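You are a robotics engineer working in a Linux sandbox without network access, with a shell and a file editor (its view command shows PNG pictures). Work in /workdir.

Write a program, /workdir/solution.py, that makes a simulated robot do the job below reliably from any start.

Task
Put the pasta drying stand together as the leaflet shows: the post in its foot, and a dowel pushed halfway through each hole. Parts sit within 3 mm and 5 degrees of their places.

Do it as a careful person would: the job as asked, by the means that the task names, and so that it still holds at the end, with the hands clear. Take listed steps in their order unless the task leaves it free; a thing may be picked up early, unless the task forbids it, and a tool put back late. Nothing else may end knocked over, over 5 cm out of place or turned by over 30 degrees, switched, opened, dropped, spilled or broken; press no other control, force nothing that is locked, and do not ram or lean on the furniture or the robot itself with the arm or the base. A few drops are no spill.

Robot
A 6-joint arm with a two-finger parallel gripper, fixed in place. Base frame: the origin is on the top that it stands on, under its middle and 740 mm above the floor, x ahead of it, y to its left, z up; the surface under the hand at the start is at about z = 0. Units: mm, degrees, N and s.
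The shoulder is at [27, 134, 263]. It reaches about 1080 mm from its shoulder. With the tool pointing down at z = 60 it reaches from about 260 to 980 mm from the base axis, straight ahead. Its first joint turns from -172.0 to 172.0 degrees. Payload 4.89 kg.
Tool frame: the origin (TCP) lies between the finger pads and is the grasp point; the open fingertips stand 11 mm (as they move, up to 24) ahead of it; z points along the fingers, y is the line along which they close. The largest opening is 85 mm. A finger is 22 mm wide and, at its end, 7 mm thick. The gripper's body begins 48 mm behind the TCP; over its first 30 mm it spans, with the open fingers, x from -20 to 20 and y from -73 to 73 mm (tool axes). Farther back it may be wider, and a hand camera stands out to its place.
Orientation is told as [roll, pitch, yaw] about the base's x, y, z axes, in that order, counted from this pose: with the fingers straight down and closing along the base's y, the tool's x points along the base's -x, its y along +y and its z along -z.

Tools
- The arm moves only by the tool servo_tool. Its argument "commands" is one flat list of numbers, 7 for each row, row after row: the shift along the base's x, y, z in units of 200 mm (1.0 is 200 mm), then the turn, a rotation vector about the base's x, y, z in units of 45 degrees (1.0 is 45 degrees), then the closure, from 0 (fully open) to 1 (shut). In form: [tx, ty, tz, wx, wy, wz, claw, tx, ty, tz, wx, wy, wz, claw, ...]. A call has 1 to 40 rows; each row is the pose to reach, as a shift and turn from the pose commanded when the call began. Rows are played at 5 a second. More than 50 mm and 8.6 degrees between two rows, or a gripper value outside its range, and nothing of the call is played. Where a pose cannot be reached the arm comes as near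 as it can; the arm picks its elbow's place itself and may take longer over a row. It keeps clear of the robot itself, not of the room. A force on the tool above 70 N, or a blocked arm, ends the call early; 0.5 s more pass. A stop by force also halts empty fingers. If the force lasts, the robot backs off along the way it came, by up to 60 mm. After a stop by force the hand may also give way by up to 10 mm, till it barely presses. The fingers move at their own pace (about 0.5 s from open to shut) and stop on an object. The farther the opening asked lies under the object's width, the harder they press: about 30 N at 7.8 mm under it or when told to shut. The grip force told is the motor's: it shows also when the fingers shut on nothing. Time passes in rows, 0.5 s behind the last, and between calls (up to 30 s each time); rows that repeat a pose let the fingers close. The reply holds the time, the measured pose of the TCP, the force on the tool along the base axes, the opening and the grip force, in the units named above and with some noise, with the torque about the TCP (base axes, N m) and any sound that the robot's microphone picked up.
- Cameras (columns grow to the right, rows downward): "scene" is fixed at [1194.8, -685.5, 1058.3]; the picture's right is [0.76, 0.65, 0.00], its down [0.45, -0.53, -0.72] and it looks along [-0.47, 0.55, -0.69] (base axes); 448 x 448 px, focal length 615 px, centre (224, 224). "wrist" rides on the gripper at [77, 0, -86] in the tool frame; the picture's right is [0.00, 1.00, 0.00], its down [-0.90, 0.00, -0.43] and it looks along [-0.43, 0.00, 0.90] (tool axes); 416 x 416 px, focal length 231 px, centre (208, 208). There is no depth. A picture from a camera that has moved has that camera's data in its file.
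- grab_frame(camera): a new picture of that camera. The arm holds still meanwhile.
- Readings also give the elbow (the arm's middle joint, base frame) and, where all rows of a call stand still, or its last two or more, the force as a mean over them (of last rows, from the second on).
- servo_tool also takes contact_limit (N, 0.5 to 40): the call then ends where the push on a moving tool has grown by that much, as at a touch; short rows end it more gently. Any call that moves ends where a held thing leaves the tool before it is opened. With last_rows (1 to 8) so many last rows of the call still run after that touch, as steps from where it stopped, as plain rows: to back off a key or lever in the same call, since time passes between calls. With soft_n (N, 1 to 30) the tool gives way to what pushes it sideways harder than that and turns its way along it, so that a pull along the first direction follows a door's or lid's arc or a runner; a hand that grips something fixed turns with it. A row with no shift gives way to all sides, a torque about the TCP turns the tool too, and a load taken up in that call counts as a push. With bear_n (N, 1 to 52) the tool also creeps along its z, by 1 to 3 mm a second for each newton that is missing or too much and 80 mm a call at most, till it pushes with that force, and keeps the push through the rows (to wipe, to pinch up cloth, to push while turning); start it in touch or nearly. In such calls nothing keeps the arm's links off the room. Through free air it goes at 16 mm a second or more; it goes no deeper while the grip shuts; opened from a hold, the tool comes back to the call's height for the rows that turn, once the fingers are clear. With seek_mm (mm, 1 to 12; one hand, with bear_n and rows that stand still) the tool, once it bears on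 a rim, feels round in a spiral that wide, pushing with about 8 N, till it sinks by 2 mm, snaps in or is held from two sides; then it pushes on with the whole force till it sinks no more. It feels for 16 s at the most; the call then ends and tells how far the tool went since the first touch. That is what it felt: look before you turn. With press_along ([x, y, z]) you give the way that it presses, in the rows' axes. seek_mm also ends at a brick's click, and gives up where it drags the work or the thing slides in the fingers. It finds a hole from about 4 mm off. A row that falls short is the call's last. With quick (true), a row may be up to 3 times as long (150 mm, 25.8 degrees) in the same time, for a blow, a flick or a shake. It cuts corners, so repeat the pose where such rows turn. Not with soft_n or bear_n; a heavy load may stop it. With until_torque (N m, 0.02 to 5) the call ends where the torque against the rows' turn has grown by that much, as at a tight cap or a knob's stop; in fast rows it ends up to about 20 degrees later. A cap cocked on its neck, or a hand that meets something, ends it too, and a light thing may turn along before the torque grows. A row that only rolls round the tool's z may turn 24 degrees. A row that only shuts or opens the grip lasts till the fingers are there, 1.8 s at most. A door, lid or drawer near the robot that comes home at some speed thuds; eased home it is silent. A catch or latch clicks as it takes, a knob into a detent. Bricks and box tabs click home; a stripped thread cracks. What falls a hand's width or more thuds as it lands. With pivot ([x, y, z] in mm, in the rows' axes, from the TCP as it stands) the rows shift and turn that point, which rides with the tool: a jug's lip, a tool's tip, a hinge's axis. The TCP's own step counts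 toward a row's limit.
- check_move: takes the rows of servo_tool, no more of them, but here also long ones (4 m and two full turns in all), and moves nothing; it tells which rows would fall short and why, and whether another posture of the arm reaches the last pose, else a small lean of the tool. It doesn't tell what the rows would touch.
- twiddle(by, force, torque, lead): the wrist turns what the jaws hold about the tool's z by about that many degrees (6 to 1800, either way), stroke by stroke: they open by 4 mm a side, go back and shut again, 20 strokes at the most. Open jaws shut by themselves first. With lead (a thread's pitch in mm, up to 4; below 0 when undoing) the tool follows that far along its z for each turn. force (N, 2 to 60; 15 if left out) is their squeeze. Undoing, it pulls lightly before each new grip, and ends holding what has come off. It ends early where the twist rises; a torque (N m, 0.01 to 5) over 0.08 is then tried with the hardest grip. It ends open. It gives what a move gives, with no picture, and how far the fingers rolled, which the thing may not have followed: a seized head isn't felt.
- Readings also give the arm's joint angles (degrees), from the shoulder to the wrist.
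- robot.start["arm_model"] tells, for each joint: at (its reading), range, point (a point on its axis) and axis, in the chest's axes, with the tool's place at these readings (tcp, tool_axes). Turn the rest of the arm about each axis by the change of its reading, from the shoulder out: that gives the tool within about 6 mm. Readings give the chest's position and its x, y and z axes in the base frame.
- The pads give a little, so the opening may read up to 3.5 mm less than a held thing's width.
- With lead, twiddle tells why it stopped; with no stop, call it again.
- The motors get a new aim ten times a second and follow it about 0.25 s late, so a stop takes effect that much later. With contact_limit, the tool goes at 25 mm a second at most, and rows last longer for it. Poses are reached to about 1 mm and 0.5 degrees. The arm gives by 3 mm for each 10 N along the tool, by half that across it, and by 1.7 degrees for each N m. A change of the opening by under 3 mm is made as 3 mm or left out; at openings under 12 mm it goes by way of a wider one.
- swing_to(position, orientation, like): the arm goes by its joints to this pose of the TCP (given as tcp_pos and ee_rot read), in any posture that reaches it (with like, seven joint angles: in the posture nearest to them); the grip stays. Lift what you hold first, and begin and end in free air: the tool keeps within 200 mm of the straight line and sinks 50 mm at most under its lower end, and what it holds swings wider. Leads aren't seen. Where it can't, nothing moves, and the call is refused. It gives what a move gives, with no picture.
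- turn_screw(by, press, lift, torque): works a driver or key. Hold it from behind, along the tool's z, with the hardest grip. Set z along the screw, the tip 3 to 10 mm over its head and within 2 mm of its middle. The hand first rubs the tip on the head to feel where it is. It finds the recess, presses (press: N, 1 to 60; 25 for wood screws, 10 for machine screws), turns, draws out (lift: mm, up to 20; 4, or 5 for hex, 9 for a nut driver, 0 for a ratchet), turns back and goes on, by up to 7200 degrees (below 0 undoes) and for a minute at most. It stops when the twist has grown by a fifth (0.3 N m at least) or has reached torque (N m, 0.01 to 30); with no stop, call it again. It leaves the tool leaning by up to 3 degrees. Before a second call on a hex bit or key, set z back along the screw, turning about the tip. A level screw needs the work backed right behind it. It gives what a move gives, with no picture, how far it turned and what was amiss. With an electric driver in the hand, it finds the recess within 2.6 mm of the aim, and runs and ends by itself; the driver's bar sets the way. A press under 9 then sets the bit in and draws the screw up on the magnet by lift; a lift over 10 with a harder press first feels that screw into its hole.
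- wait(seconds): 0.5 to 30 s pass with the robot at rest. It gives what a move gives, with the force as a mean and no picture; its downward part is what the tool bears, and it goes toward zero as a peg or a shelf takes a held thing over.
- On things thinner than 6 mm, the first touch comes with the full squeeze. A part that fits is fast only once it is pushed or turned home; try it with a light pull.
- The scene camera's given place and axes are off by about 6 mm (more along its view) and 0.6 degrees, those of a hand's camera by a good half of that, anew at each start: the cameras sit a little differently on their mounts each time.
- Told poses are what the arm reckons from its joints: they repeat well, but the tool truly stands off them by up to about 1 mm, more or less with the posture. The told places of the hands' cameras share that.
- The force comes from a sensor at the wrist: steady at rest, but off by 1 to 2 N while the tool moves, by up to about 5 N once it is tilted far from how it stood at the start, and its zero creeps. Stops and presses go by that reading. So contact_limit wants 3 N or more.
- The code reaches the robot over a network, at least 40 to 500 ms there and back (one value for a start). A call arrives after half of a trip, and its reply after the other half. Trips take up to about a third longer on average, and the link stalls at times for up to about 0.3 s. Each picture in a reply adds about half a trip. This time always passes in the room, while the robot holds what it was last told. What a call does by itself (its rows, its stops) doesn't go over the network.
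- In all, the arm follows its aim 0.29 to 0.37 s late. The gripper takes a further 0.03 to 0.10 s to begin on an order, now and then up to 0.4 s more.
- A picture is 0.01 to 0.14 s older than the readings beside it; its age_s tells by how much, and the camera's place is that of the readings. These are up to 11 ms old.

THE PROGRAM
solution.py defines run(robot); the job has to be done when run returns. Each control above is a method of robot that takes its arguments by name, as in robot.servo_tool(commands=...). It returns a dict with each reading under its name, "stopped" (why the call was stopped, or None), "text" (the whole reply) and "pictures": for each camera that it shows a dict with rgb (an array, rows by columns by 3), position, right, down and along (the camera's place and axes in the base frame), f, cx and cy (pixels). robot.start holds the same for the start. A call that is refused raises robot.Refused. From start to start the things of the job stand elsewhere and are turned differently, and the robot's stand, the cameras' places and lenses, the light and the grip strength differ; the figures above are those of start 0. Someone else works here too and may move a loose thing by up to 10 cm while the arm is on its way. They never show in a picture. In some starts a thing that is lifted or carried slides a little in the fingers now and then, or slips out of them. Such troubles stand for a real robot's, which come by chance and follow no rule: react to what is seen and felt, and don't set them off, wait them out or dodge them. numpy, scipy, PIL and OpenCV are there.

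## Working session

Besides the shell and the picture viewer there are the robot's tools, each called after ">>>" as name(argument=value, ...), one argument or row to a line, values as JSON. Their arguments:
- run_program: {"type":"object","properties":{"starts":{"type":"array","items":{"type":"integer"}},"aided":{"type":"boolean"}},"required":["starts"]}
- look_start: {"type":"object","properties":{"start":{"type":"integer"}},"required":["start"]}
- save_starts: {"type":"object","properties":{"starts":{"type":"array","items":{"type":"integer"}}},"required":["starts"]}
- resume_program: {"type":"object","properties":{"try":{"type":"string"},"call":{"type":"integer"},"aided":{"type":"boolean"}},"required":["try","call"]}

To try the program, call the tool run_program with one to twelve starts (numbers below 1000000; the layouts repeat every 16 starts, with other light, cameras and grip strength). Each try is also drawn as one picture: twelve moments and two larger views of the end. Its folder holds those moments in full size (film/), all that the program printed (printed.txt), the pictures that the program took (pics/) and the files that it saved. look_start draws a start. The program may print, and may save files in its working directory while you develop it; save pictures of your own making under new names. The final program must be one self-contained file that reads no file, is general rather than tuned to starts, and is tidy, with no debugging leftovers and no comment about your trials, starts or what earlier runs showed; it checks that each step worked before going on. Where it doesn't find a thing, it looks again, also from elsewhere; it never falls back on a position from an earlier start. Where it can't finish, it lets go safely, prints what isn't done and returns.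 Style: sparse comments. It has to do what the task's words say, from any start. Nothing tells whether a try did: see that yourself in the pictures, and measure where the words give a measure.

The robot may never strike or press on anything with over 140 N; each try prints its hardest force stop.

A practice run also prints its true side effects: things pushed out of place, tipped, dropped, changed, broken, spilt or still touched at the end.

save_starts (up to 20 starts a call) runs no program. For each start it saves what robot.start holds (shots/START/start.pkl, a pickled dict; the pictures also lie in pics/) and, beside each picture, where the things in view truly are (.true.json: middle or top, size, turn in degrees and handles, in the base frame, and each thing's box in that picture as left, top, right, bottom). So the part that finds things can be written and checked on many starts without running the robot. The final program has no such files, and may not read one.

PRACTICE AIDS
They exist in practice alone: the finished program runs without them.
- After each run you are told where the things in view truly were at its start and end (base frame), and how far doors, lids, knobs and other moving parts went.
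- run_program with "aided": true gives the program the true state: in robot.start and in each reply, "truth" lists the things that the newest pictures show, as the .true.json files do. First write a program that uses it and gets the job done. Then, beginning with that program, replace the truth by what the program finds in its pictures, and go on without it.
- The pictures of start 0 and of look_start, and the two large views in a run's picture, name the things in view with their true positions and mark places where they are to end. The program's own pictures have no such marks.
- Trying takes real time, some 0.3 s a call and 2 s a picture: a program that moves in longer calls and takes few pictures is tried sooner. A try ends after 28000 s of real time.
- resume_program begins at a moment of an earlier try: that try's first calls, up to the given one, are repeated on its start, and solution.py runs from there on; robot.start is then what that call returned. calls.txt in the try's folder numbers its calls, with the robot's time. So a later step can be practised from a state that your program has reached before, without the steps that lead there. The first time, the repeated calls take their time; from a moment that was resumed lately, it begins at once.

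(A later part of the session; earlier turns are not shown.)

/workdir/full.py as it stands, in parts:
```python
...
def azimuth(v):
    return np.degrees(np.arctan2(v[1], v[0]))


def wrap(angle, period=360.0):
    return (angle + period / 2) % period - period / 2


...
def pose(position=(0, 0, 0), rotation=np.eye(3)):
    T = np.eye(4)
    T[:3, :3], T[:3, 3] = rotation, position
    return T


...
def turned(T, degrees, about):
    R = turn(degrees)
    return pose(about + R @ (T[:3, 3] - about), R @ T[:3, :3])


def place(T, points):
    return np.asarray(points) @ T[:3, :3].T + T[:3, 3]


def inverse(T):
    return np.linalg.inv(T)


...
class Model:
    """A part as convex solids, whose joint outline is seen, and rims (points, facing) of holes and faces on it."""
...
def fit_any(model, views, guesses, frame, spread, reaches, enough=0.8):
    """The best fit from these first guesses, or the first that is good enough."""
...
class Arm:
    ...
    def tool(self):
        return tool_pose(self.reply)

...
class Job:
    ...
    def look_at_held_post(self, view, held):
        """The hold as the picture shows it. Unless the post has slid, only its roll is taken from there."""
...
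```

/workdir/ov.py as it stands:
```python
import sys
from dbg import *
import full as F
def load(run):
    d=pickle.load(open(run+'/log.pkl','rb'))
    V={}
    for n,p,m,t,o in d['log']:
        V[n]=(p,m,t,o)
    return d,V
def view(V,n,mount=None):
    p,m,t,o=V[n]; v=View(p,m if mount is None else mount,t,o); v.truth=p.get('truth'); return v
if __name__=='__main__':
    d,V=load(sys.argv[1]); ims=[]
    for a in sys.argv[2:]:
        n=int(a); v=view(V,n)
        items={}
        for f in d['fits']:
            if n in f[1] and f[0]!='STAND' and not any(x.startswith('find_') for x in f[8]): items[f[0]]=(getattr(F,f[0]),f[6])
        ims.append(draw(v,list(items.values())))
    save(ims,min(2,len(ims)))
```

View /workdir/view/a.png

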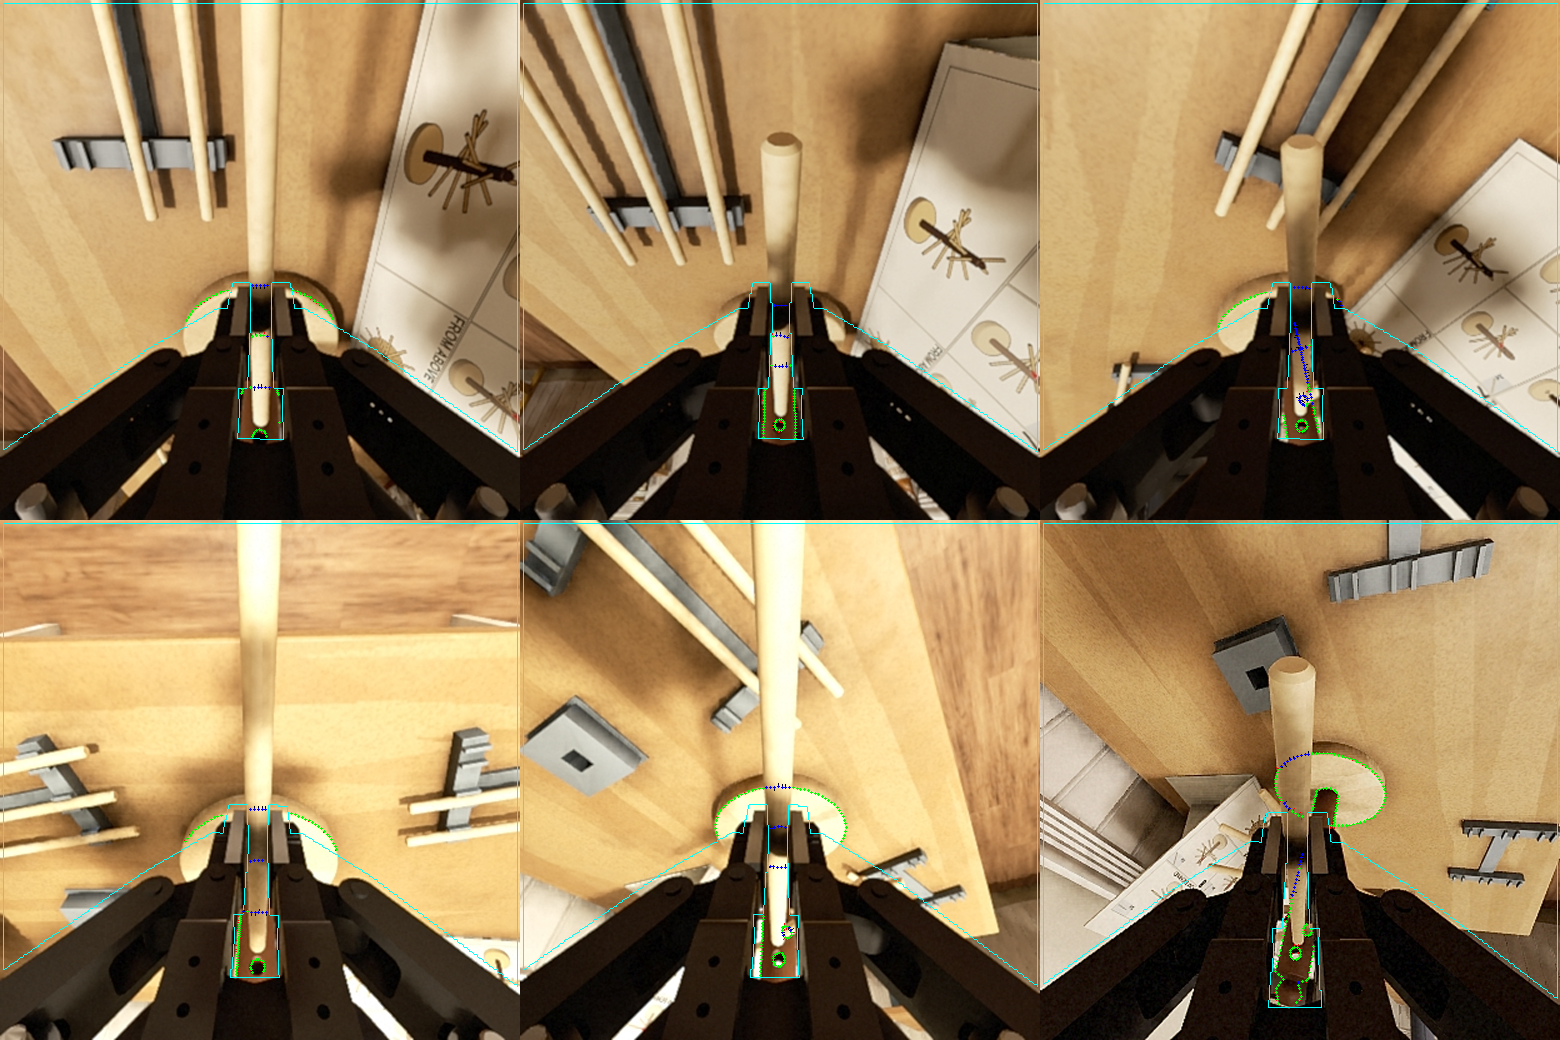

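```bash
cd /workdir && grep "SEATED_POST" runs/030_start120/out.txt | grep -v "share 0.00" | head -24 | cut -c1-150; sed -n 60,194p runs/030_start120/out.txt | grep -v "^ *#[0-9]* \[" | cut -c1-170
```

```text
    fit SEATED_POST [160, 162] share 0.87 moved [-0.3 -0.1  0.3] [-0.1  0.1 -4.4] ERR [ 0.3 -0.9 -0.2] yaw 88.1/45.7 true -92.0 tilt 0.2 true 0
      fit SEATED_POST [181] share 0.50 moved [-0.1  0.1  0. ] [-0.4  0.1 -2.9] ERR [-0.   0.2 -0.5] yaw 85.2/76.6 true -92.0 tilt 0.4 true 0
      fit SEATED_POST [186] share 0.72 moved [0.  0.2 0.1] [-0.5 -0.1 -3.4] ERR [ 0.1  0.6 -0.4] yaw 81.8/95.0 true -92.0 tilt 0.5 true 0
      fit SEATED_POST [191] share 0.77 moved [ 0.1  0.2 -0. ] [-0.3  0.2  6.3] ERR [ 0.5 -0.2 -0.5] yaw 88.2/60.5 true -92.0 tilt 0.3 true 0
      fit SEATED_POST [196] share 0.61 moved [-0.1  0.1 -0. ] [-0.3  0.  -3. ] ERR [ 0.   0.2 -0.5] yaw 85.2/82.9 true -92.0 tilt 0.3 true 0
      fit SEATED_POST [201] share 0.70 moved [-0.1  0.2  0.1] [-0.4 -0.  -2.5] ERR [ 0.2  0.5 -0.4] yaw 82.7/90.7 true -92.0 tilt 0.4 true 0
      fit SEATED_POST [206] share 0.56 moved [-0.   0.2  0.1] [-0.5 -0.   2.7] ERR [ 0.2  0.7 -0.4] yaw 85.3/94.3 true -92.0 tilt 0.5 true 0
      fit SEATED_POST [229] share 0.66 moved [-0.3  0.   0.1] [ 0.3 -0.1  2.1] ERR [-0.5 -1.7 -0.4] yaw 87.4/-117.4 true -92.0 tilt 0.3 true 0
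      fit SEATED_POST [234] share 0.77 moved [-0.2  0.1  0.1] [-0.2 -0.7  1.8] ERR [-0.9 -0.3 -0.4] yaw 89.2/168.7 true -92.0 tilt 0.7 true 0
      fit SEATED_POST [239] share 0.70 moved [-0.1  0.2  0.2] [-0.6 -0.1  3. ] ERR [-0.3  1.  -0.4] yaw 92.2/99.3 true -92.0 tilt 0.6 true 0
      fit SEATED_POST [244] share 0.72 moved [-0.3  0.1  0.1] [-0.7 -0.2 -3.5] ERR [-0.8  0.7 -0.5] yaw 88.7/104.6 true -92.0 tilt 0.7 true 0
      fit SEATED_POST [249] share 0.79 moved [-0.3 -0.   0.1] [ 0.3 -0.1 -1.3] ERR [-0.5 -1.8 -0.4] yaw 87.4/-109.3 true -92.0 tilt 0.4 true 0
      fit SEATED_POST [254] share 0.61 moved [-0.   0.2  0. ] [-0.4 -0.  -5.1] ERR [ 0.4  0.3 -0.5] yaw 82.3/93.7 true -92.0 tilt 0.4 true 0
      fit SEATED_POST [274] share 0.81 moved [-0.1 -0.1  0.1] [ 0.3 -0.3  2.5] ERR [-0.3 -1.8 -0.4] yaw 84.8/-136.9 true -92.0 tilt 0.4 true 0
      fit SEATED_POST [279] share 0.82 moved [-0.3 -0.2  0.2] [ 0.4 -0.7  2.5] ERR [-1.1 -2.  -0.3] yaw 87.3/-149.4 true -92.0 tilt 0.8 true 0
      fit SEATED_POST [284] share 0.86 moved [-0.1  0.1  0.1] [-0.  -0.8  0.7] ERR [-2.1 -0.5 -0.4] yaw 88.0/177.1 true -92.0 tilt 0.8 true 0
      fit SEATED_POST [289] share 0.79 moved [-0.3 -0.1  0.3] [ 0.7 -0.6 -0.1] ERR [-1.4 -2.6 -0.2] yaw 87.8/-129.6 true -92.0 tilt 0.9 true 0
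      fit SEATED_POST [294] share 0.97 moved [-0.1  0.1  0.1] [0.  0.2 1.3] ERR [ 0.6 -0.8 -0.4] yaw 89.1/-10.1 true -92.0 tilt 0.2 true 0
      fit SEATED_POST [299] share 0.86 moved [-0.2  0.1  0.1] [ 0.1 -0.7 -0.3] ERR [-1.5 -0.  -0.4] yaw 88.8/-175.7 true -92.0 tilt 0.7 true 0
      fit SEATED_POST [320] share 0.83 moved [-0.2 -0.   0.1] [ 0.5 -0.2 -1.5] ERR [-0.6 -2.  -0.4] yaw 87.3/-117.7 true -92.0 tilt 0.5 true 0
      fit SEATED_POST [325] share 0.92 moved [-0.1  0.2  0. ] [-0.2 -0.4  2.7] ERR [-0.5 -0.2 -0.5] yaw 90.1/157.5 true -92.0 tilt 0.5 true 0
      fit SEATED_POST [330] share 0.68 moved [-0.3 -0.   0.2] [ 0.1 -0.8 -3.3] ERR [-1.9 -1.2 -0.3] yaw 86.8/-173.3 true -92.0 tilt 0.8 true 0
      fit SEATED_POST [335] share 0.93 moved [-0.1  0.2  0.1] [-0.2 -0.6  3.1] ERR [-1.   0.4 -0.5] yaw 89.9/165.7 true -92.0 tilt 0.6 true 0
      fit SEATED_POST [340] share 0.95 moved [-0.3  0.   0.1] [0.1 0.3 0.1] ERR [ 0.7 -1.1 -0.4] yaw 90.1/-11.4 true -92.0 tilt 0.3 true 0
    > wriggle [] #65 187s
    = False
  > look_at_held_post [] #76 218s
    fit POST [76] share 0.85 moved [-0.4  0.3  0.3] [-0.2  0.3 -1.8] ERR [  0.4   0.3 -14.4] yaw 85.8/76.7 true -99.0 tilt 0.5 true 2
    fit POST [76] share 0.85 moved [-0.4  0.3  0.3] [-0.2  0.3 -1.8] ERR [  0.4   0.3 -14.4] yaw 85.8/76.7 true -99.0 tilt 0.5 true 2
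  > lower_post [] #76 218s
    #78 STOP stopped in row 17: the force on the tool changed by as much as was asked; the commanded pose now lies on the row's line, as far along as the tool got ['tcp_p
    > wriggle [] #78 225s
    > wriggle [] #87 273s
    = False
  > look_at_held_post [] #98 308s
    fit POST [98] share 0.58 moved [ 0.7 -0.1  4. ] [ 1.   2.5 -1.3] ERR [-4.5 -5.1 -9.3] yaw 66.0/44.8 true -119.0 tilt 42.5 true 43
    fit POST [98] share 0.58 moved [ 0.7 -0.1  4. ] [ 1.   2.5 -1.3] ERR [-4.5 -5.1 -9.3] yaw 66.0/44.8 true -119.0 tilt 42.5 true 43
    fit POST [98] share 0.49 moved [ 0.9 -0.1  9.8] [ 0.9  2.5 -1.6] ERR [-4.6 -5.2 -9.5] yaw 65.7/44.8 true -119.0 tilt 42.5 true 43
    fit POST [98] share 0.86 moved [0.1 1.1 0.8] [ 0.8  2.6 -6.9] ERR [-3.5 -4.2 -6.8] yaw 58.7/44.8 true -119.0 tilt 42.6 true 43
  fit DISC [98] share 1.00 moved [ 0.3 -0.1 -0. ] [-0. -0.  0.] ERR [ 0.5 -0.2 -0.3] yaw -2.3/112.8 true -92.0 tilt 0.0 true 0
  fit FOOT [98] share 0.94 moved [ 0.   0.1 -0. ] [-0.  -0.  -0.4] ERR [ 0.6 -0.1 -0.3] yaw -2.7/112.6 true -92.0 tilt 0.0 true 0
  > look_at_held_post [] #100 314s
    fit POST [100] share 0.38 moved [ 0.  -1.3 -3.5] [-0.3 -0.4  6.8] ERR [  0.5   0.5 -11.8] yaw 94.4/-127.6 true -91.0 tilt 0.5 true 1
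    fit POST [100] share 0.38 moved [ 0.  -1.3 -3.5] [-0.3 -0.4  6.8] ERR [  0.5   0.5 -11.8] yaw 94.4/-127.6 true -91.0 tilt 0.5 true 1
    fit POST [100] share 0.34 moved [ -4.3  -0.7 -13.4] [ 0.2 -0.5  7.4] ERR [ -0.2  -3.8 -27.6] yaw 94.9/-65.0 true -91.0 tilt 0.5 true 1
    fit POST [100] share 0.85 moved [-0.9 -1.2 -4.9] [-0.3 -0.4  7.1] ERR [ 0.3 -0.5 -7.1] yaw 94.7/-128.5 true -91.0 tilt 0.4 true 1
  > lower_post [] #100 314s
    #102 STOP stopped in row 15: the force on the tool changed by as much as was asked; the commanded pose now lies on the row's line, as far along as the tool got ['tcp_
    > wriggle [] #102 321s
    > wriggle [] #111 374s
    = False
  > look_at_held_post [] #122 404s
    fit POST [122] share 0.83 moved [ 0.   0.8 -4.8] [ 0.5  2.4 -4.3] ERR [  0.4  -0.1 -14.4] yaw 83.5/76.0 true -98.0 tilt 2.5 true 4
    fit POST [122] share 0.83 moved [ 0.   0.8 -4.8] [ 0.5  2.4 -4.3] ERR [  0.4  -0.1 -14.4] yaw 83.5/76.0 true -98.0 tilt 2.5 true 4
  > lower_post [] #122 404s
    #124 STOP stopped in row 17: the force on the tool changed by as much as was asked; the commanded pose now lies on the row's line, as far along as the tool got ['tcp_
    > wriggle [] #124 411s
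    > wriggle [] #133 462s
    = False
  > look_at_held_post [] #144 495s
    fit POST [144] share 0.56 moved [ 0.8 -1.3  5.7] [-0.  -0.2  5.5] ERR [-3.2 -5.6 -7.4] yaw 85.5/59.5 true -103.0 tilt 44.7 true 46
    fit POST [144] share 0.56 moved [ 0.8 -1.3  5.7] [-0.  -0.2  5.5] ERR [-3.2 -5.6 -7.4] yaw 85.5/59.5 true -103.0 tilt 44.7 true 46
    fit POST [144] share 0.59 moved [ 1.1 -0.7 10.7] [-0.  -0.3  2.1] ERR [-3.5 -6.  -8.3] yaw 81.0/59.5 true -103.0 tilt 44.7 true 46
    fit POST [144] share 0.49 moved [ 0.8 -1.3 -0.3] [-0.  -0.2  5.5] ERR [-3.2 -5.6 -7.4] yaw 85.4/59.5 true -103.0 tilt 44.8 true 46
    fit POST [144] share 0.53 moved [ 1.7 -0.7 12.4] [-0.1 -0.6  1.6] ERR [ -4.8  -8.3 -11.7] yaw 80.2/59.5 true -103.0 tilt 44.4 true 46
    fit POST [144] share 0.63 moved [ 0.2 -0.7 -2.6] [0.  0.1 3.2] ERR [-2.1 -3.7 -4.5] yaw 82.6/59.5 true -103.0 tilt 45.1 true 46
    fit POST [144] share 0.56 moved [ 0.9 -1.2  5.7] [0.7 3.7 5.3] ERR [-3.2 -5.5 -7.5] yaw 85.2/59.5 true -103.0 tilt 44.8 true 46
    fit POST [144] share 0.92 moved [ 1.4 -0.7  8.7] [0.8 3.5 1.8] ERR [-4.1 -7.  -9.9] yaw 80.6/59.5 true -103.0 tilt 44.6 true 46
  fit DISC [144] share 1.00 moved [-0.4 -0.2  0. ] [ 0. -0. -0.] ERR [-0.2 -0.2 -0.3] yaw -2.3/112.6 true -93.0 tilt 0.0 true 0
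  fit FOOT [144] share 0.97 moved [-0.   0.1 -0. ] [-0.  -0.  -1.1] ERR [-0.2 -0.1 -0.3] yaw -3.4/112.7 true -93.0 tilt 0.0 true 0
  > look_at_held_post [] #146 501s
    fit POST [146] share 0.86 moved [ 0.7 -0.3 -1.8] [-0.4 -0.8  0.4] ERR [  0.7   1.6 -17.1] yaw 88.0/-124.2 true -95.0 tilt 1.1 true 0
    fit POST [146] share 0.86 moved [ 0.7 -0.3 -1.8] [-0.4 -0.8  0.4] ERR [  0.7   1.6 -17.1] yaw 88.0/-124.2 true -95.0 tilt 1.1 true 0
  > lower_post [] #146 501s
    #148 STOP stopped in row 18: the force on the tool changed by as much as was asked; the commanded pose now lies on the row's line, as far along as the tool got ['tcp_
    > wriggle [] #148 508s
    = True
  > release [52] #155 531s
  > check_stand [0, 3] #157 534s
    fit DISC [160] share 0.96 moved [ 0.1 -1.3  0. ] [-0. -0.  0.] ERR [ 0.3 -0.3 -0.3] yaw -2.3/112.3 true -92.0 tilt 0.0 true 0
    fit DISC [162] share 1.00 moved [ 0.2 -0.7  0. ] [-0.  0.  0.] ERR [ 0.4  0.2 -0.3] yaw -2.3/111.3 true -92.0 tilt 0.0 true 0
    fit DISC [160, 162] share 0.98 moved [ 0.1 -1.  -0. ] [-0.  0.  0.] ERR [ 0.3 -0.1 -0.3] yaw -2.3/110.7 true -92.0 tilt 0.0 true 0
    fit SEATED_POST [160, 162] share 0.87 moved [-0.3 -0.1  0.3] [-0.1  0.1 -4.4] ERR [ 0.3 -0.9 -0.2] yaw 88.1/45.7 true -92.0 tilt 0.2 true 0
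> fill_hole [0] #162 544s
```

```bash
cd /workdir && sed -n 22,76p runs/030_start120/out.txt | cut -c1-190; python ov.py runs/030_start120 51 54 76 100
```

```text
    > take [34.0] #45 95s
      #46 [ 267.5 -352.1   57.6] F [ 1.3 -0.3 -0.3] w 46.1 T [-0.02, 0.2, -0.1]
      #47 [ 270.4 -367.1   26.4] F [ 0.6  0.1 -0.3] w 46.1 T [-0.04, 0.12, -0.09]
      #48 [ 270.6 -366.8   26.9] F [0.1 0.7 2.3] w 33.7 T [-0.08, 0.09, -0.01]
      #49 [ 267.3 -351.7   97.7] F [ 0.4 -0.1 -1.8] w 33.7 T [0.01, 0.04, -0.07]
  > look_at_held_post [] #51 114s
    fit POST [51] share 0.67 moved [ 2.7 -1.  -8.9] [ 0.  -0.2  0.8] ERR [ 6.2  1.3 -7.5] yaw -116.8/-167.5 true 61.0 tilt 42.2 true 43
    fit POST [51] share 0.67 moved [ 2.7 -1.  -8.9] [ 0.  -0.2  0.8] ERR [ 6.2  1.3 -7.5] yaw -116.8/-167.5 true 61.0 tilt 42.2 true 43
    fit POST [51] share 0.68 moved [ 2.7 -0.9 -2.9] [ 0.  -0.2 -0.4] ERR [ 6.2  1.4 -7.5] yaw -118.0/-167.5 true 61.0 tilt 42.2 true 43
    fit POST [51] share 0.20 moved [-3.2 -0.5 -1.2] [-0.2 -3.1  1.6] ERR [0.4 4.4 6.9] yaw -117.7/-170.3 true 61.0 tilt 39.9 true 43
    fit POST [51] share 0.93 moved [ 3.2 -1.  -0.5] [-0.  -0.4 -0.9] ERR [  8.3   1.6 -10.4] yaw -118.6/-167.6 true 61.0 tilt 42.0 true 43
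  fit DISC [51] share 0.91 moved [0.4 0.1 0. ] [-0.  0.  0.] ERR [ 0.6 -0.  -0.3] yaw -2.3/108.7 true -92.0 tilt 0.0 true 0
  fit FOOT [51] share 0.87 moved [-0.1  0.1 -0. ] [-0.  -0.  -0.1] ERR [ 0.4  0.1 -0.3] yaw -2.4/108.2 true -92.0 tilt 0.0 true 0
  > look_at_held_post [] #54 130s
    fit POST [54] share 0.27 moved [-0.4  0.2 -2.2] [-0.3 -0.3 -1.3] ERR [  0.2   0.9 -15.7] yaw 86.3/-169.1 true -93.0 tilt 0.5 true 1
    fit POST [54] share 0.27 moved [-0.4  0.2 -2.2] [-0.3 -0.3 -1.3] ERR [  0.2   0.9 -15.7] yaw 86.3/-169.1 true -93.0 tilt 0.5 true 1
    fit POST [54] share 0.31 moved [-0.2 -1.7 -2. ] [-0.4 -0.5  7.8] ERR [  0.5   1.5 -21.5] yaw 95.4/-156.7 true -93.0 tilt 0.6 true 1
    fit POST [54] share 0.25 moved [-4.5  1.8 -3.2] [-0.3 -0.4 -2.7] ERR [ -1.4  -3.3 -10.6] yaw 84.9/-168.1 true -93.0 tilt 0.5 true 1
    fit POST [54] share 0.30 moved [ 0.1 -1.8  2.4] [-0.4 -0.6  7.9] ERR [  0.7   1.9 -23. ] yaw 95.6/-145.3 true -93.0 tilt 0.7 true 1
    fit POST [54] share 0.20 moved [-2.1  0.6 -4.3] [-0.6 -1.   0.1] ERR [-0.7 -0.9 -5.6] yaw 87.8/-139.1 true -93.0 tilt 1.1 true 1
    fit POST [54] share 0.29 moved [-0.4 -1.5 -6.7] [0.6 3.5 7.1] ERR [  0.5   1.3 -20.2] yaw 94.7/-166.0 true -93.0 tilt 0.5 true 1
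    fit POST [54] share 0.28 moved [-0.1 -1.8 -2.9] [0.5 3.4 7.9] ERR [  0.6   1.7 -22.3] yaw 95.6/-154.0 true -93.0 tilt 0.6 true 1
    fit POST [54] share 0.29 moved [ -0.4  -1.5 -12.6] [0.7 3.6 6.8] ERR [  0.5   1.3 -20.1] yaw 94.4/-168.9 true -93.0 tilt 0.5 true 1
    fit POST [54] share 0.27 moved [ 0.2 -1.7 -0.2] [0.5 3.2 7. ] ERR [  0.7   2.  -25.6] yaw 94.7/-141.9 true -93.0 tilt 0.7 true 1
    fit POST [54] share 0.70 moved [-1.4  0.5 -9.2] [ 1.   3.4 -2.7] ERR [  0.   -0.2 -10.7] yaw 84.9/-163.5 true -93.0 tilt 0.5 true 1
    fit POST [54] share 0.24 moved [-1.4  0.5 -4. ] [-1.5 -4.1 -2.3] ERR [  0.1  -0.1 -17.5] yaw 85.3/-174.6 true -93.0 tilt 0.5 true 1
    fit POST [54] share 0.27 moved [-0.5 -1.6 -0.4] [-1.2 -4.2  7.7] ERR [  0.4   1.3 -19.9] yaw 95.3/-167.8 true -93.0 tilt 0.5 true 1
    fit POST [54] share 0.76 moved [-1.2 -0.4 -6.7] [-1.4 -4.3  1.9] ERR [  0.2   0.3 -14.2] yaw 89.6/-160.1 true -93.0 tilt 0.5 true 1
    fit POST [54] share 0.30 moved [ 0.1 -1.8  2.6] [-1.3 -4.5  7.9] ERR [  0.7   1.9 -22.8] yaw 95.5/-147.3 true -93.0 tilt 0.7 true 1
    fit POST [54] share 0.61 moved [ -6.1   0.6 -11. ] [-1.6 -4.9  6.8] ERR [ -2.1  -4.6 -12.4] yaw 94.5/-135.9 true -93.0 tilt 1.1 true 1
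  > lower_post [] #54 131s
    #55 [   1.7 -563.6  183.3] F [ 1.1 -1.3  2.1] w 33.7 T [-0.41, 0.29, 0.24]
    #56 STOP stopped in row 17: the force on the tool changed by as much as was asked; the commanded pose now lies on the row's line, as far along as the tool got ['tcp_pos: [1.0, -563.0, 14
    > wriggle [] #56 138s
      #57 [   0.9 -563.   148.1] F [ 1.5 -1.7  5.4] w 33.7 T [-0.25, 0.13, 0.24]
      #58 [   1.1 -563.5  148.1] F [ 0.3 -1.4  3.5] w 33.7 T [-0.27, 0.28, 0.24]
      #59 [   0.2 -563.   148.2] F [ 1.1 -0.7  7.4] w 33.7 T [-0.35, 0.21, 0.22]
      #60 [   1.3 -563.6  148.1] F [ 0.9 -0.7  6. ] w 33.7 T [-0.26, 0.19, 0.26]
      #61 [   0.8 -562.8  148. ] F [ 1.5 -0.6  7.5] w 33.7 T [-0.2, 0.1, 0.23]
      #62 [   1.7 -563.7  148.1] F [ 1.3 -2.5  3.1] w 33.7 T [-0.32, 0.27, 0.33]
      #63 [  -0.4 -562.4  148. ] F [ 1.4 -1.6  3.6] w 33.7 T [-0.27, 0.27, 0.29]
      #64 [   0.5 -563.3  148.1] F [-0.1 -2.6  6.5] w 33.7 T [-0.28, 0.3, 0.27]
    #65 [   1.  -568.8  147.2] F [ 0.9 -1.2  9.6] w 33.1 T [-0.07, -0.21, 0.16]
    > wriggle [] #65 187s
      #66 [  -0.1 -569.4  147.3] F [ 3.6 -0.6  7.4] w 33.1 T [-0.2, 0.02, 0.25]
      #67 [  -0.1 -569.1  147.3] F [ 1.2 -1.   4.1] w 33.1 T [-0.28, 0.23, 0.27]
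      #68 [  -0.9 -569.2  147.3] F [ 2.2 -1.3  7. ] w 33.1 T [-0.22, 0.13, 0.31]
      #69 [  -0.1 -569.8  147.1] F [ 0.6 -1.5  5.3] w 33.1 T [-0.2, 0.15, 0.2]
      #70 [  -1.2 -568.8  147.2] F [ 1.9 -1.3  6. ] w 33.1 T [-0.17, 0.15, 0.29]
      #71 [   0.9 -569.7  147.2] F [ 0.5 -2.4  6.1] w 33.1 T [-0.15, 0.17, 0.26]
      #72 [  -1.9 -568.2  147.2] F [ 2.5 -2.3  6.9] w 33.1 T [-0.37, 0.12, 0.23]
      #73 [  -1.  -569.1  147.3] F [ 1.1 -1.5  4.4] w 33.1 T [-0.32, 0.25, 0.22]
    = False
  > look_at_held_post [] #76 218s
    fit POST [76] share 0.85 moved [-0.4  0.3  0.3] [-0.2  0.3 -1.8] ERR [  0.4   0.3 -14.4] yaw 85.8/76.7 true -99.0 tilt 0.5 true 2
```

View /workdir/view/a.png

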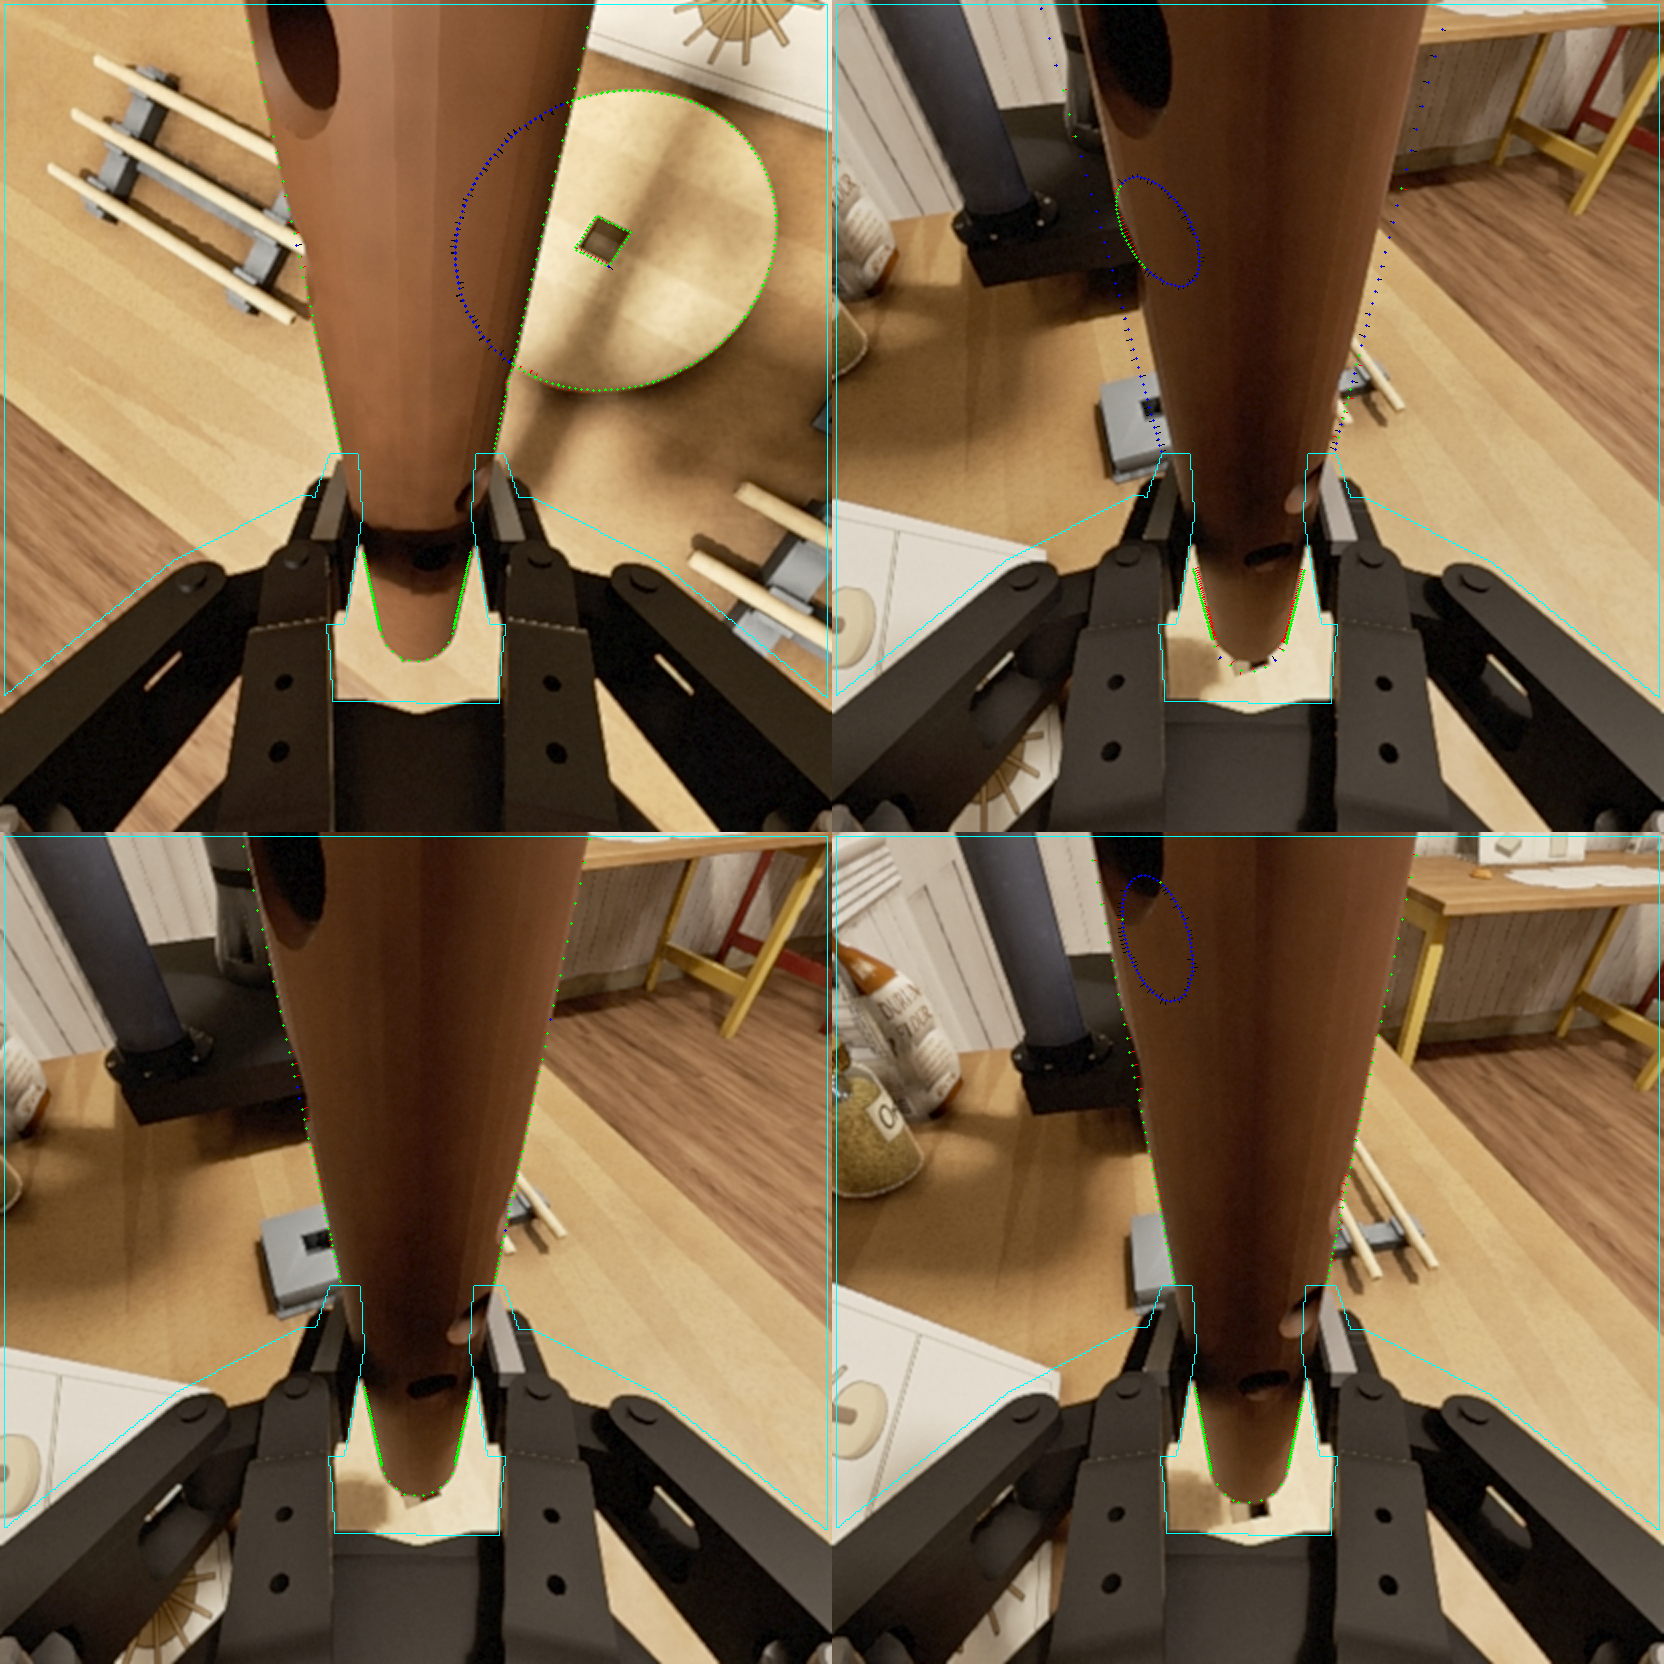

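```bash
cd /workdir && cat > t_hp.py <<'E'
from ov import *
import glob
def cases(runs):
    for run in sorted(sum([glob.glob('/workdir/runs/%s*'%a) for a in runs],[])):
        try: d,V=load(run)
        except Exception: continue
        fs=[f for f in d['fits'] if f[0]=='POST' and 'look_at_held_post' in ' '.join(f[8]) or (f[0]=='POST' and f[8][0]=='fit_any')]
        ns=[]; first={}
        for f in fs:
            if f[1][0] not in first: first[f[1][0]]=f; ns.append(f[1][0])
        if len(ns)<2: continue
        v0,v1=view(V,ns[0]),view(V,ns[1])
        held=inverse(v0.tool)@first[ns[0]][2]
        tr=[x for x in v1.truth or [] if x['name']=='drilled post']
        if tr: yield run[14:],ns,v0,v1,held,inverse(v1.tool)@first[ns[1]][2],tr[0],open(run+'/out.txt').read()
def err(v,held,tr):
    T=v.tool@held
    return np.r_[T[:3,3]-tr['centre'],wrap(azimuth(T[:3,0])-tr['yaw'],180)]
if __name__=='__main__':
    for run,ns,v0,v1,held,held1,tr,out in cases(sys.argv[1:]):
        J=Job.__new__(Job)
        try: h2=J.look_at_held_post(v1,held1); e2=err(v1,h2,tr)
        except Trouble: e2=None
        print(run,ns[:2],'lean %.0f'%np.degrees(np.arcsin(held[2,2])),'x %.0f'%held[0,2],'prior',err(v1,held,tr).round(1),'1st',err(v1,held1,tr).round(1),'2nd',None if e2 is None else e2.round(1),'tilt',tr['tilt'],out.count('> lower_post'),out.count('> wriggle'))
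E
python t_hp.py 01 02 03
```

```text
020_start48 [39, 41] lean -35 x -1 prior [-0.1 -0.8  2.1  1. ] 1st [0.5 0.9 1.7 0.7] 2nd [ 0.5  0.9  1.7 -0.3] tilt 0 27 0
021_start48 [39, 41] lean -35 x -1 prior [ 0.4 -0.6  1.7  3.1] 1st [ 0.4 -0.6  1.7  0.8] 2nd [ 0.4 -0.6  1.7 -0.4] tilt 0 1 0
023_start58 [52, 54] lean -12 x -1 prior [-0.3 -0.4  1.8 -0.1] 1st [-0.3 -0.4  1.8 -0.3] 2nd [-0.3 -0.4  1.8 -0.3] tilt 1 1 0
023_start65 [37, 40] lean -45 x -1 prior [0.3 0.3 1.4 2.1] 1st [ 0.3  0.3  1.4 -1.8] 2nd [ 0.3  0.3  1.4 -1.9] tilt 0 1 0
025_start71 [87, 89] lean -12 x -1 prior [ 0.3  1.3  1.4 -5.1] 1st [ 0.3  1.3  1.4 -1.3] 2nd [ 0.3  1.3  1.4 -0.9] tilt 0 1 0
025_start73 [59, 61] lean -25 x -1 prior [ 1.7 -0.4  0.6 -4.7] 1st [-0.6 -0.1  1.4 -1.4] 2nd [-0.6 -0.1  1.4 -1.2] tilt 1 2 0
025_start78 [66, 82] lean -12 x -1 prior [ 28.9 -29.7 -57.4 -17.1] 1st [ 1.3 -1.9 -1.  -1.5] 2nd [ 0.9 -1.4  4.3 -1.8] tilt 137 2 0
025_start82 [43, 46] lean -45 x -1 prior [-0.3  0.3  0.9 -0.1] 1st [-0.3  0.3  0.9  0.4] 2nd [-0.3  0.3  0.9  0.1] tilt 1 3 0
027_start80 [44, 46] lean -35 x -1 prior [ 0.2 -0.9  2.   1.5] 1st [ 0.2 -0.9  2.   1. ] 2nd [ 0.2 -0.9  2.   0.5] tilt 0 1 0
027_start87 [58, 60] lean -25 x -1 prior [-1.3  1.6  0.4 -2.8] 1st [-0.  -3.3 -1.4  3.3] 2nd [-0.  -3.3 -1.4  0.2] tilt 0 1 0
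027_start90 [72, 74] lean -12 x -1 prior [-0.3 -0.1 -0.   0.2] 1st [-0.3 -0.1 -0.   1.2] 2nd [-0.3 -0.1 -0.   0.3] tilt 1 1 1
027_start98 [42, 45] lean -45 x -1 prior [ 0.1 -0.1  1.2 -0.2] 1st [ 0.1 -0.1  1.2  2.3] 2nd [ 0.1 -0.1  1.2  0.8] tilt 0 1 0
028_start80 [44, 46] lean -35 x -1 prior [-0.2 -2.   1.6  3. ] 1st [-0.2 -2.   1.6 -0.3] 2nd [-0.2 -2.   1.6  0.6] tilt 0 1 0
028_start87 [70, 87] lean -25 x -1 prior [-0.1 -0.1  0.2 -0.2] 1st [-0.1 -0.1  0.2 -0.2] 2nd [-1.9 -0.2 -3.9  0. ] tilt 90 2 3
028_start90 [71, 73] lean -12 x -1 prior [-0.2  0.2  0.3 -0.6] 1st [-0.2  0.2  0.3  0.6] 2nd [-0.2  0.2  0.3 -0.2] tilt 1 1 1
028_start98 [42, 45] lean -45 x -1 prior [ 0.1 -0.1  0.  -1. ] 1st [ 0.1 -0.1  0.   1.6] 2nd [ 0.1 -0.1  0.   0.3] tilt 0 1 0
029_start103 [58, 60] lean -25 x -1 prior [ 1.6  0.1  0.7 -2.5] 1st [-2.2 -1.4  1.  -0.3] 2nd [ 0.4 -0.4  1.1 -1.8] tilt 2 1 1
029_start106 [71, 73] lean -12 x -1 prior [ 0.3 -0.6  0.  -0.1] 1st [0.4 3.7 4.4 0.8] 2nd [ 0.4  3.7  4.4 -0.5] tilt 0 1 1
029_start110 [73, 75] lean -12 x 1 prior [-1.1 -1.2  0.4  2.9] 1st [-1.1 -1.2  0.4  0.2] 2nd [-1.1 -1.2  0.4  0.9] tilt 0 1 0
029_start114 [42, 45] lean -45 x -1 prior [-1.2 -1.9  1.3 -3.9] 1st [-0.6 -0.9  1.3 -1.4] 2nd [-0.6 -0.9  1.3 -0.8] tilt 0 1 0
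030_start119 [58, 60] lean -25 x -1 prior [ 1.9  0.6  0.8 -3.5] 1st [ 1.9  0.6  0.8 -1.3] 2nd [ 1.9  0.6  0.8 -0.4] tilt 0 1 0
030_start120 [51, 54] lean -25 x 1 prior [-1.  -1.5 -1.1  1.5] 1st [  0.3   1.5 -13.6   0.6] 2nd [  0.3   1.5 -13.6   2.6] tilt 1 5 9
030_start122 [59, 61] lean -12 x -1 prior [-0.2 -1.8 -0.3  0.5] 1st [-0.2 -1.8 -0.3  0.5] 2nd [-0.2 -1.8 -0.3  0. ] tilt 0 1 0
030_start130 [43, 46] lean -45 x -1 prior [ 0.7 -0.3  0.1 -0.6] 1st [ 0.7 -0.3  0.1  1.2] 2nd [ 0.7 -0.3  0.1 -0.5] tilt 1 1 1
```

```bash
cd /workdir && cat > t_hp2.py <<'E'
from t_hp import *
import time
def look(view,held,model,spread):
    T = view.tool @ held
    frame = pose(view.tool[:3, 3], T[:3, :3])
    guesses = [turned(T, tilt * view.tool[:3, 1], frame[:3, 3]) for tilt in (0, 4, -4, 8, -8)]
    seen, share = fit_any(model, [view], guesses, frame, spread, (14, 7, 4, 2), 0.6)
    return inverse(view.tool)@seen,share
NOEND=Model(off_the_post, POST.solids, POST.rims, ends_count=False)
NOEND2=Model(off_the_post, POST.solids, POST.rims, facing=0.4, ends_count=False)
def tip(v,held,tr):
    T=v.tool@held
    return np.r_[(T[:3,3]-tr['centre']),np.degrees(np.arccos(T[2,2])),wrap(azimuth(T[:3,0])-tr['yaw'],180)]
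R={}
for run,ns,v0,v1,held,held1,tr,out in cases(['02','03']):
    if tr['tilt']>5: continue
    s=run
    for name,model,spread in (('noend',NOEND,(2,2,0.5,2,2,4)),('noend.4',NOEND2,(2,2,0.5,2,2,4)),('tight',NOEND,(0.3,0.5,0.5,0.5,2,4)),('tight.4',NOEND2,(0.3,0.5,1,0.5,2,4))):
        for pert in (0,1):
            h=held if not pert else turned(held,4*Y,np.zeros(3))@pose(-6*Z)
            h0,s0=look(v0,h,model,spread); h1,s1=look(v1,h0,model,spread)
            e=tip(v1,h1,tr); d=(place(v1.tool@h1,-POST_HALF*Z)-place(v1.tool@held,-POST_HALF*Z))
            R.setdefault((name,pert),[]).append(np.r_[e,np.linalg.norm(d[:2]),min(s0,s1)])
for k,v in R.items():
    v=np.array(v); print(k,'rms',np.sqrt((v[:,:6]**2).mean(0)),'max',np.abs(v[:,:6]).max(0),'share',np.sort(v[:,6])[:4])
E
time python t_hp2.py
```

```text
('noend', 0) rms [0.76 0.96 1.37 0.64 1.19 4.04] max [ 1.68  2.33  2.76  1.23  3.6  15.52] share [0.67 0.67 0.69 0.7 ]
('noend', 1) rms [1.23 1.68 3.47 0.81 5.25 5.02] max [ 3.62  4.14  7.    2.44 17.35 18.11] share [0.61 0.62 0.64 0.64]
('noend.4', 0) rms [0.81 1.19 1.37 0.71 1.24 4.17] max [ 1.94  3.19  2.74  1.27  3.32 16.25] share [0.64 0.66 0.67 0.67]
('noend.4', 1) rms [1.14 1.85 3.59 0.85 4.14 4.79] max [ 2.79  4.22  7.12  2.44 14.21 16.36] share [0.6  0.6  0.61 0.62]
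('tight', 0) rms [0.65 0.87 1.36 0.81 1.15 3.94] max [ 1.6   2.83  2.92  2.6   3.09 14.63] share [0.63 0.66 0.67 0.67]
('tight', 1) rms [0.71 1.13 3.34 0.74 3.07 4.47] max [ 1.98  3.04  7.41  2.55  7.71 17.12] share [0.6  0.62 0.63 0.64]
('tight.4', 0) rms [0.63 0.65 1.51 0.63 1.13 3.85] max [ 1.57  1.85  3.03  1.34  3.14 14.64] share [0.63 0.64 0.64 0.66]
('tight.4', 1) rms [0.74 0.75 3.02 0.6  2.49 3.86] max [ 2.16  1.93  9.53  1.47  9.19 15.28] share [0.57 0.61 0.61 0.61]
real	0m25.281s
user	0m20.769s
sys	0m0.725s
```

```bash
cd /workdir && cat > t_hp3.py <<'E'
from t_hp import *
def look(view,held,model,spread):
    T = view.tool @ held
    frame = pose(view.tool[:3, 3], T[:3, :3])
    guesses = [turned(T, tilt * view.tool[:3, 1], frame[:3, 3]) for tilt in (0, 4, -4, 8, -8)]
    seen, share = fit_any(model, [view], guesses, frame, spread, (14, 7, 4, 2), 0.6)
    return inverse(view.tool)@seen,share
M=Model(off_the_post, POST.solids, POST.rims, facing=0.4, ends_count=False)
for run,ns,v0,v1,held,held1,tr,out in cases(['02','03']):
    if tr['tilt']>5: continue
    sp=(0.3,0.5,1,0.5,2,4)
    h0,s0=look(v0,held,M,sp); h1,s1=look(v1,h0,M,sp)
    tip=lambda h:place(h,-POST_HALF*Z)
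    print(run,'tip change (tool)',(tip(h0)-tip(held)).round(1),(tip(h1)-tip(held)).round(1),'old',(tip(held1)-tip(held)).round(1),'err',err(v1,h1,tr).round(1),'%.2f %.2f'%(s0,s1),out.count('> wriggle'))
E
python t_hp3.py
```

```text
020_start48 tip change (tool) [-0.4 -0.9  2.8] [-0.7 -0.9  2.7] old [-1.4 -0.9  2.7] err [ 0.7 -0.1  1.1 -0.2] 0.71 0.76 0
021_start48 tip change (tool) [-0.5 -0.4  1.4] [-0.9 -0.7  2.1] old [0. 0. 0.] err [ 0.3  0.3  1.2 -0.3] 0.68 0.72 0
023_start58 tip change (tool) [-1.5  0.6  2.7] [-1.6  0.5  1.5] old [-0. -0.  0.] err [-0.8 -0.2  3.  -0.5] 0.72 0.78 0
023_start65 tip change (tool) [0.7 0.6 1.5] [0.2 0.5 2.2] old [-0. -0.  0.] err [ 0.2 -0.8 -0.4 -1. ] 0.67 0.68 0
025_start71 tip change (tool) [-1.2  1.3  2.1] [-1.8  0.9  0.8] old [0. 0. 0.] err [-0.7  0.5  3.  -0.7] 0.73 0.78 0
025_start73 tip change (tool) [-6.1  0.3 10.3] [-7.7  0.1 12.4] old [-8.6  0.5 14.1] err [-1.6  0.1  1.5 -2.2] 0.63 0.69 0
025_start82 tip change (tool) [0.6 0.3 0.5] [ 0.6 -0.1  1.4] old [ 0. -0. -0.] err [-0.2  0.3 -0.5 -0.4] 0.79 0.75 0
027_start80 tip change (tool) [ 0.1 -0.1  0.5] [ 0.1 -0.2  1.5] old [-0.  0.  0.] err [ 0.3  0.   1.  -1.1] 0.69 0.69 0
027_start87 tip change (tool) [0.1 0.4 0.6] [-0.1  0.1  0.5] old [0.6 0.3 3.2] err [-0.7 -0.3  0.3  0.9] 0.77 0.87 0
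027_start90 tip change (tool) [-1.4 -0.3  2. ] [-2.3 -0.2  0.6] old [ 0. -0.  0.] err [-0.1 -0.3  2.1 -0.2] 0.72 0.69 1
027_start98 tip change (tool) [ 1.1  1.3 -0.1] [0.6 0.9 0.5] old [ 0. -0.  0.] err [0.6 0.5 0.5 0.7] 0.71 0.67 0
028_start80 tip change (tool) [-0.2 -0.3  1. ] [-0.5 -0.3  1.2] old [0. 0. 0.] err [-0.3 -1.   1.2  0.1] 0.68 0.71 0
028_start90 tip change (tool) [-1.4 -1.2  1.2] [-1.8 -1.   0.1] old [-0. -0.  0.] err [ 0.1 -0.   2.  -0.7] 0.74 0.72 1
028_start98 tip change (tool) [ 0.1  0.6 -0.4] [-0.3  0.2  0.6] old [-0.  0.  0.] err [ 0.8  0.9 -0.3 -0.4] 0.72 0.67 0
029_start103 tip change (tool) [-0.2 -0.  -0.8] [-0.4 -0.1 -0.2] old [-0.1 -0.  -0.3] err [ 0.3 -0.4  1.2 -1.5] 0.87 0.87 1
029_start106 tip change (tool) [-2.1  0.4  2.8] [-3.2  0.3  1.1] old [-5.   0.2  2.6] err [ 0.3  0.9  2.9 -0.9] 0.66 0.80 1
029_start110 tip change (tool) [-1.5 -0.3 -0.4] [-0.   0.   3.6] old [-0. -0. -0.] err [-0.7  0.5 -0.4  1. ] 0.64 0.84 0
029_start114 tip change (tool) [-3.8 -0.1  3.7] [-3.5 -0.2  4.3] old [-4.  -0.1  3.9] err [-0.5 -0.9  0.7 -1.6] 0.80 0.77 0
030_start119 tip change (tool) [-1.6  1.2  2.3] [-1.7  0.4  2.2] old [ 0.  0. -0.] err [ 0.   0.1  1.4 -1. ] 0.70 0.70 0
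030_start120 tip change (tool) [ 1.3 -0.2 -0.6] [4.5 0.5 3.4] old [-9.4 -0.2  9.2] err [-0.7 -0.2  1.4  3.1] 0.85 0.64 9
030_start122 tip change (tool) [-1.4 -0.1  2.3] [-1.4 -0.1  0.9] old [ 0. -0.  0.] err [ 0.  -1.9  0.9  0.1] 0.76 0.76 0
030_start130 tip change (tool) [-0.1  1.2 -0.1] [-0.6  0.9  0.7] old [ 0. -0. -0.] err [ 1.1  0.7 -0.  -0.7] 0.75 0.73 1
```

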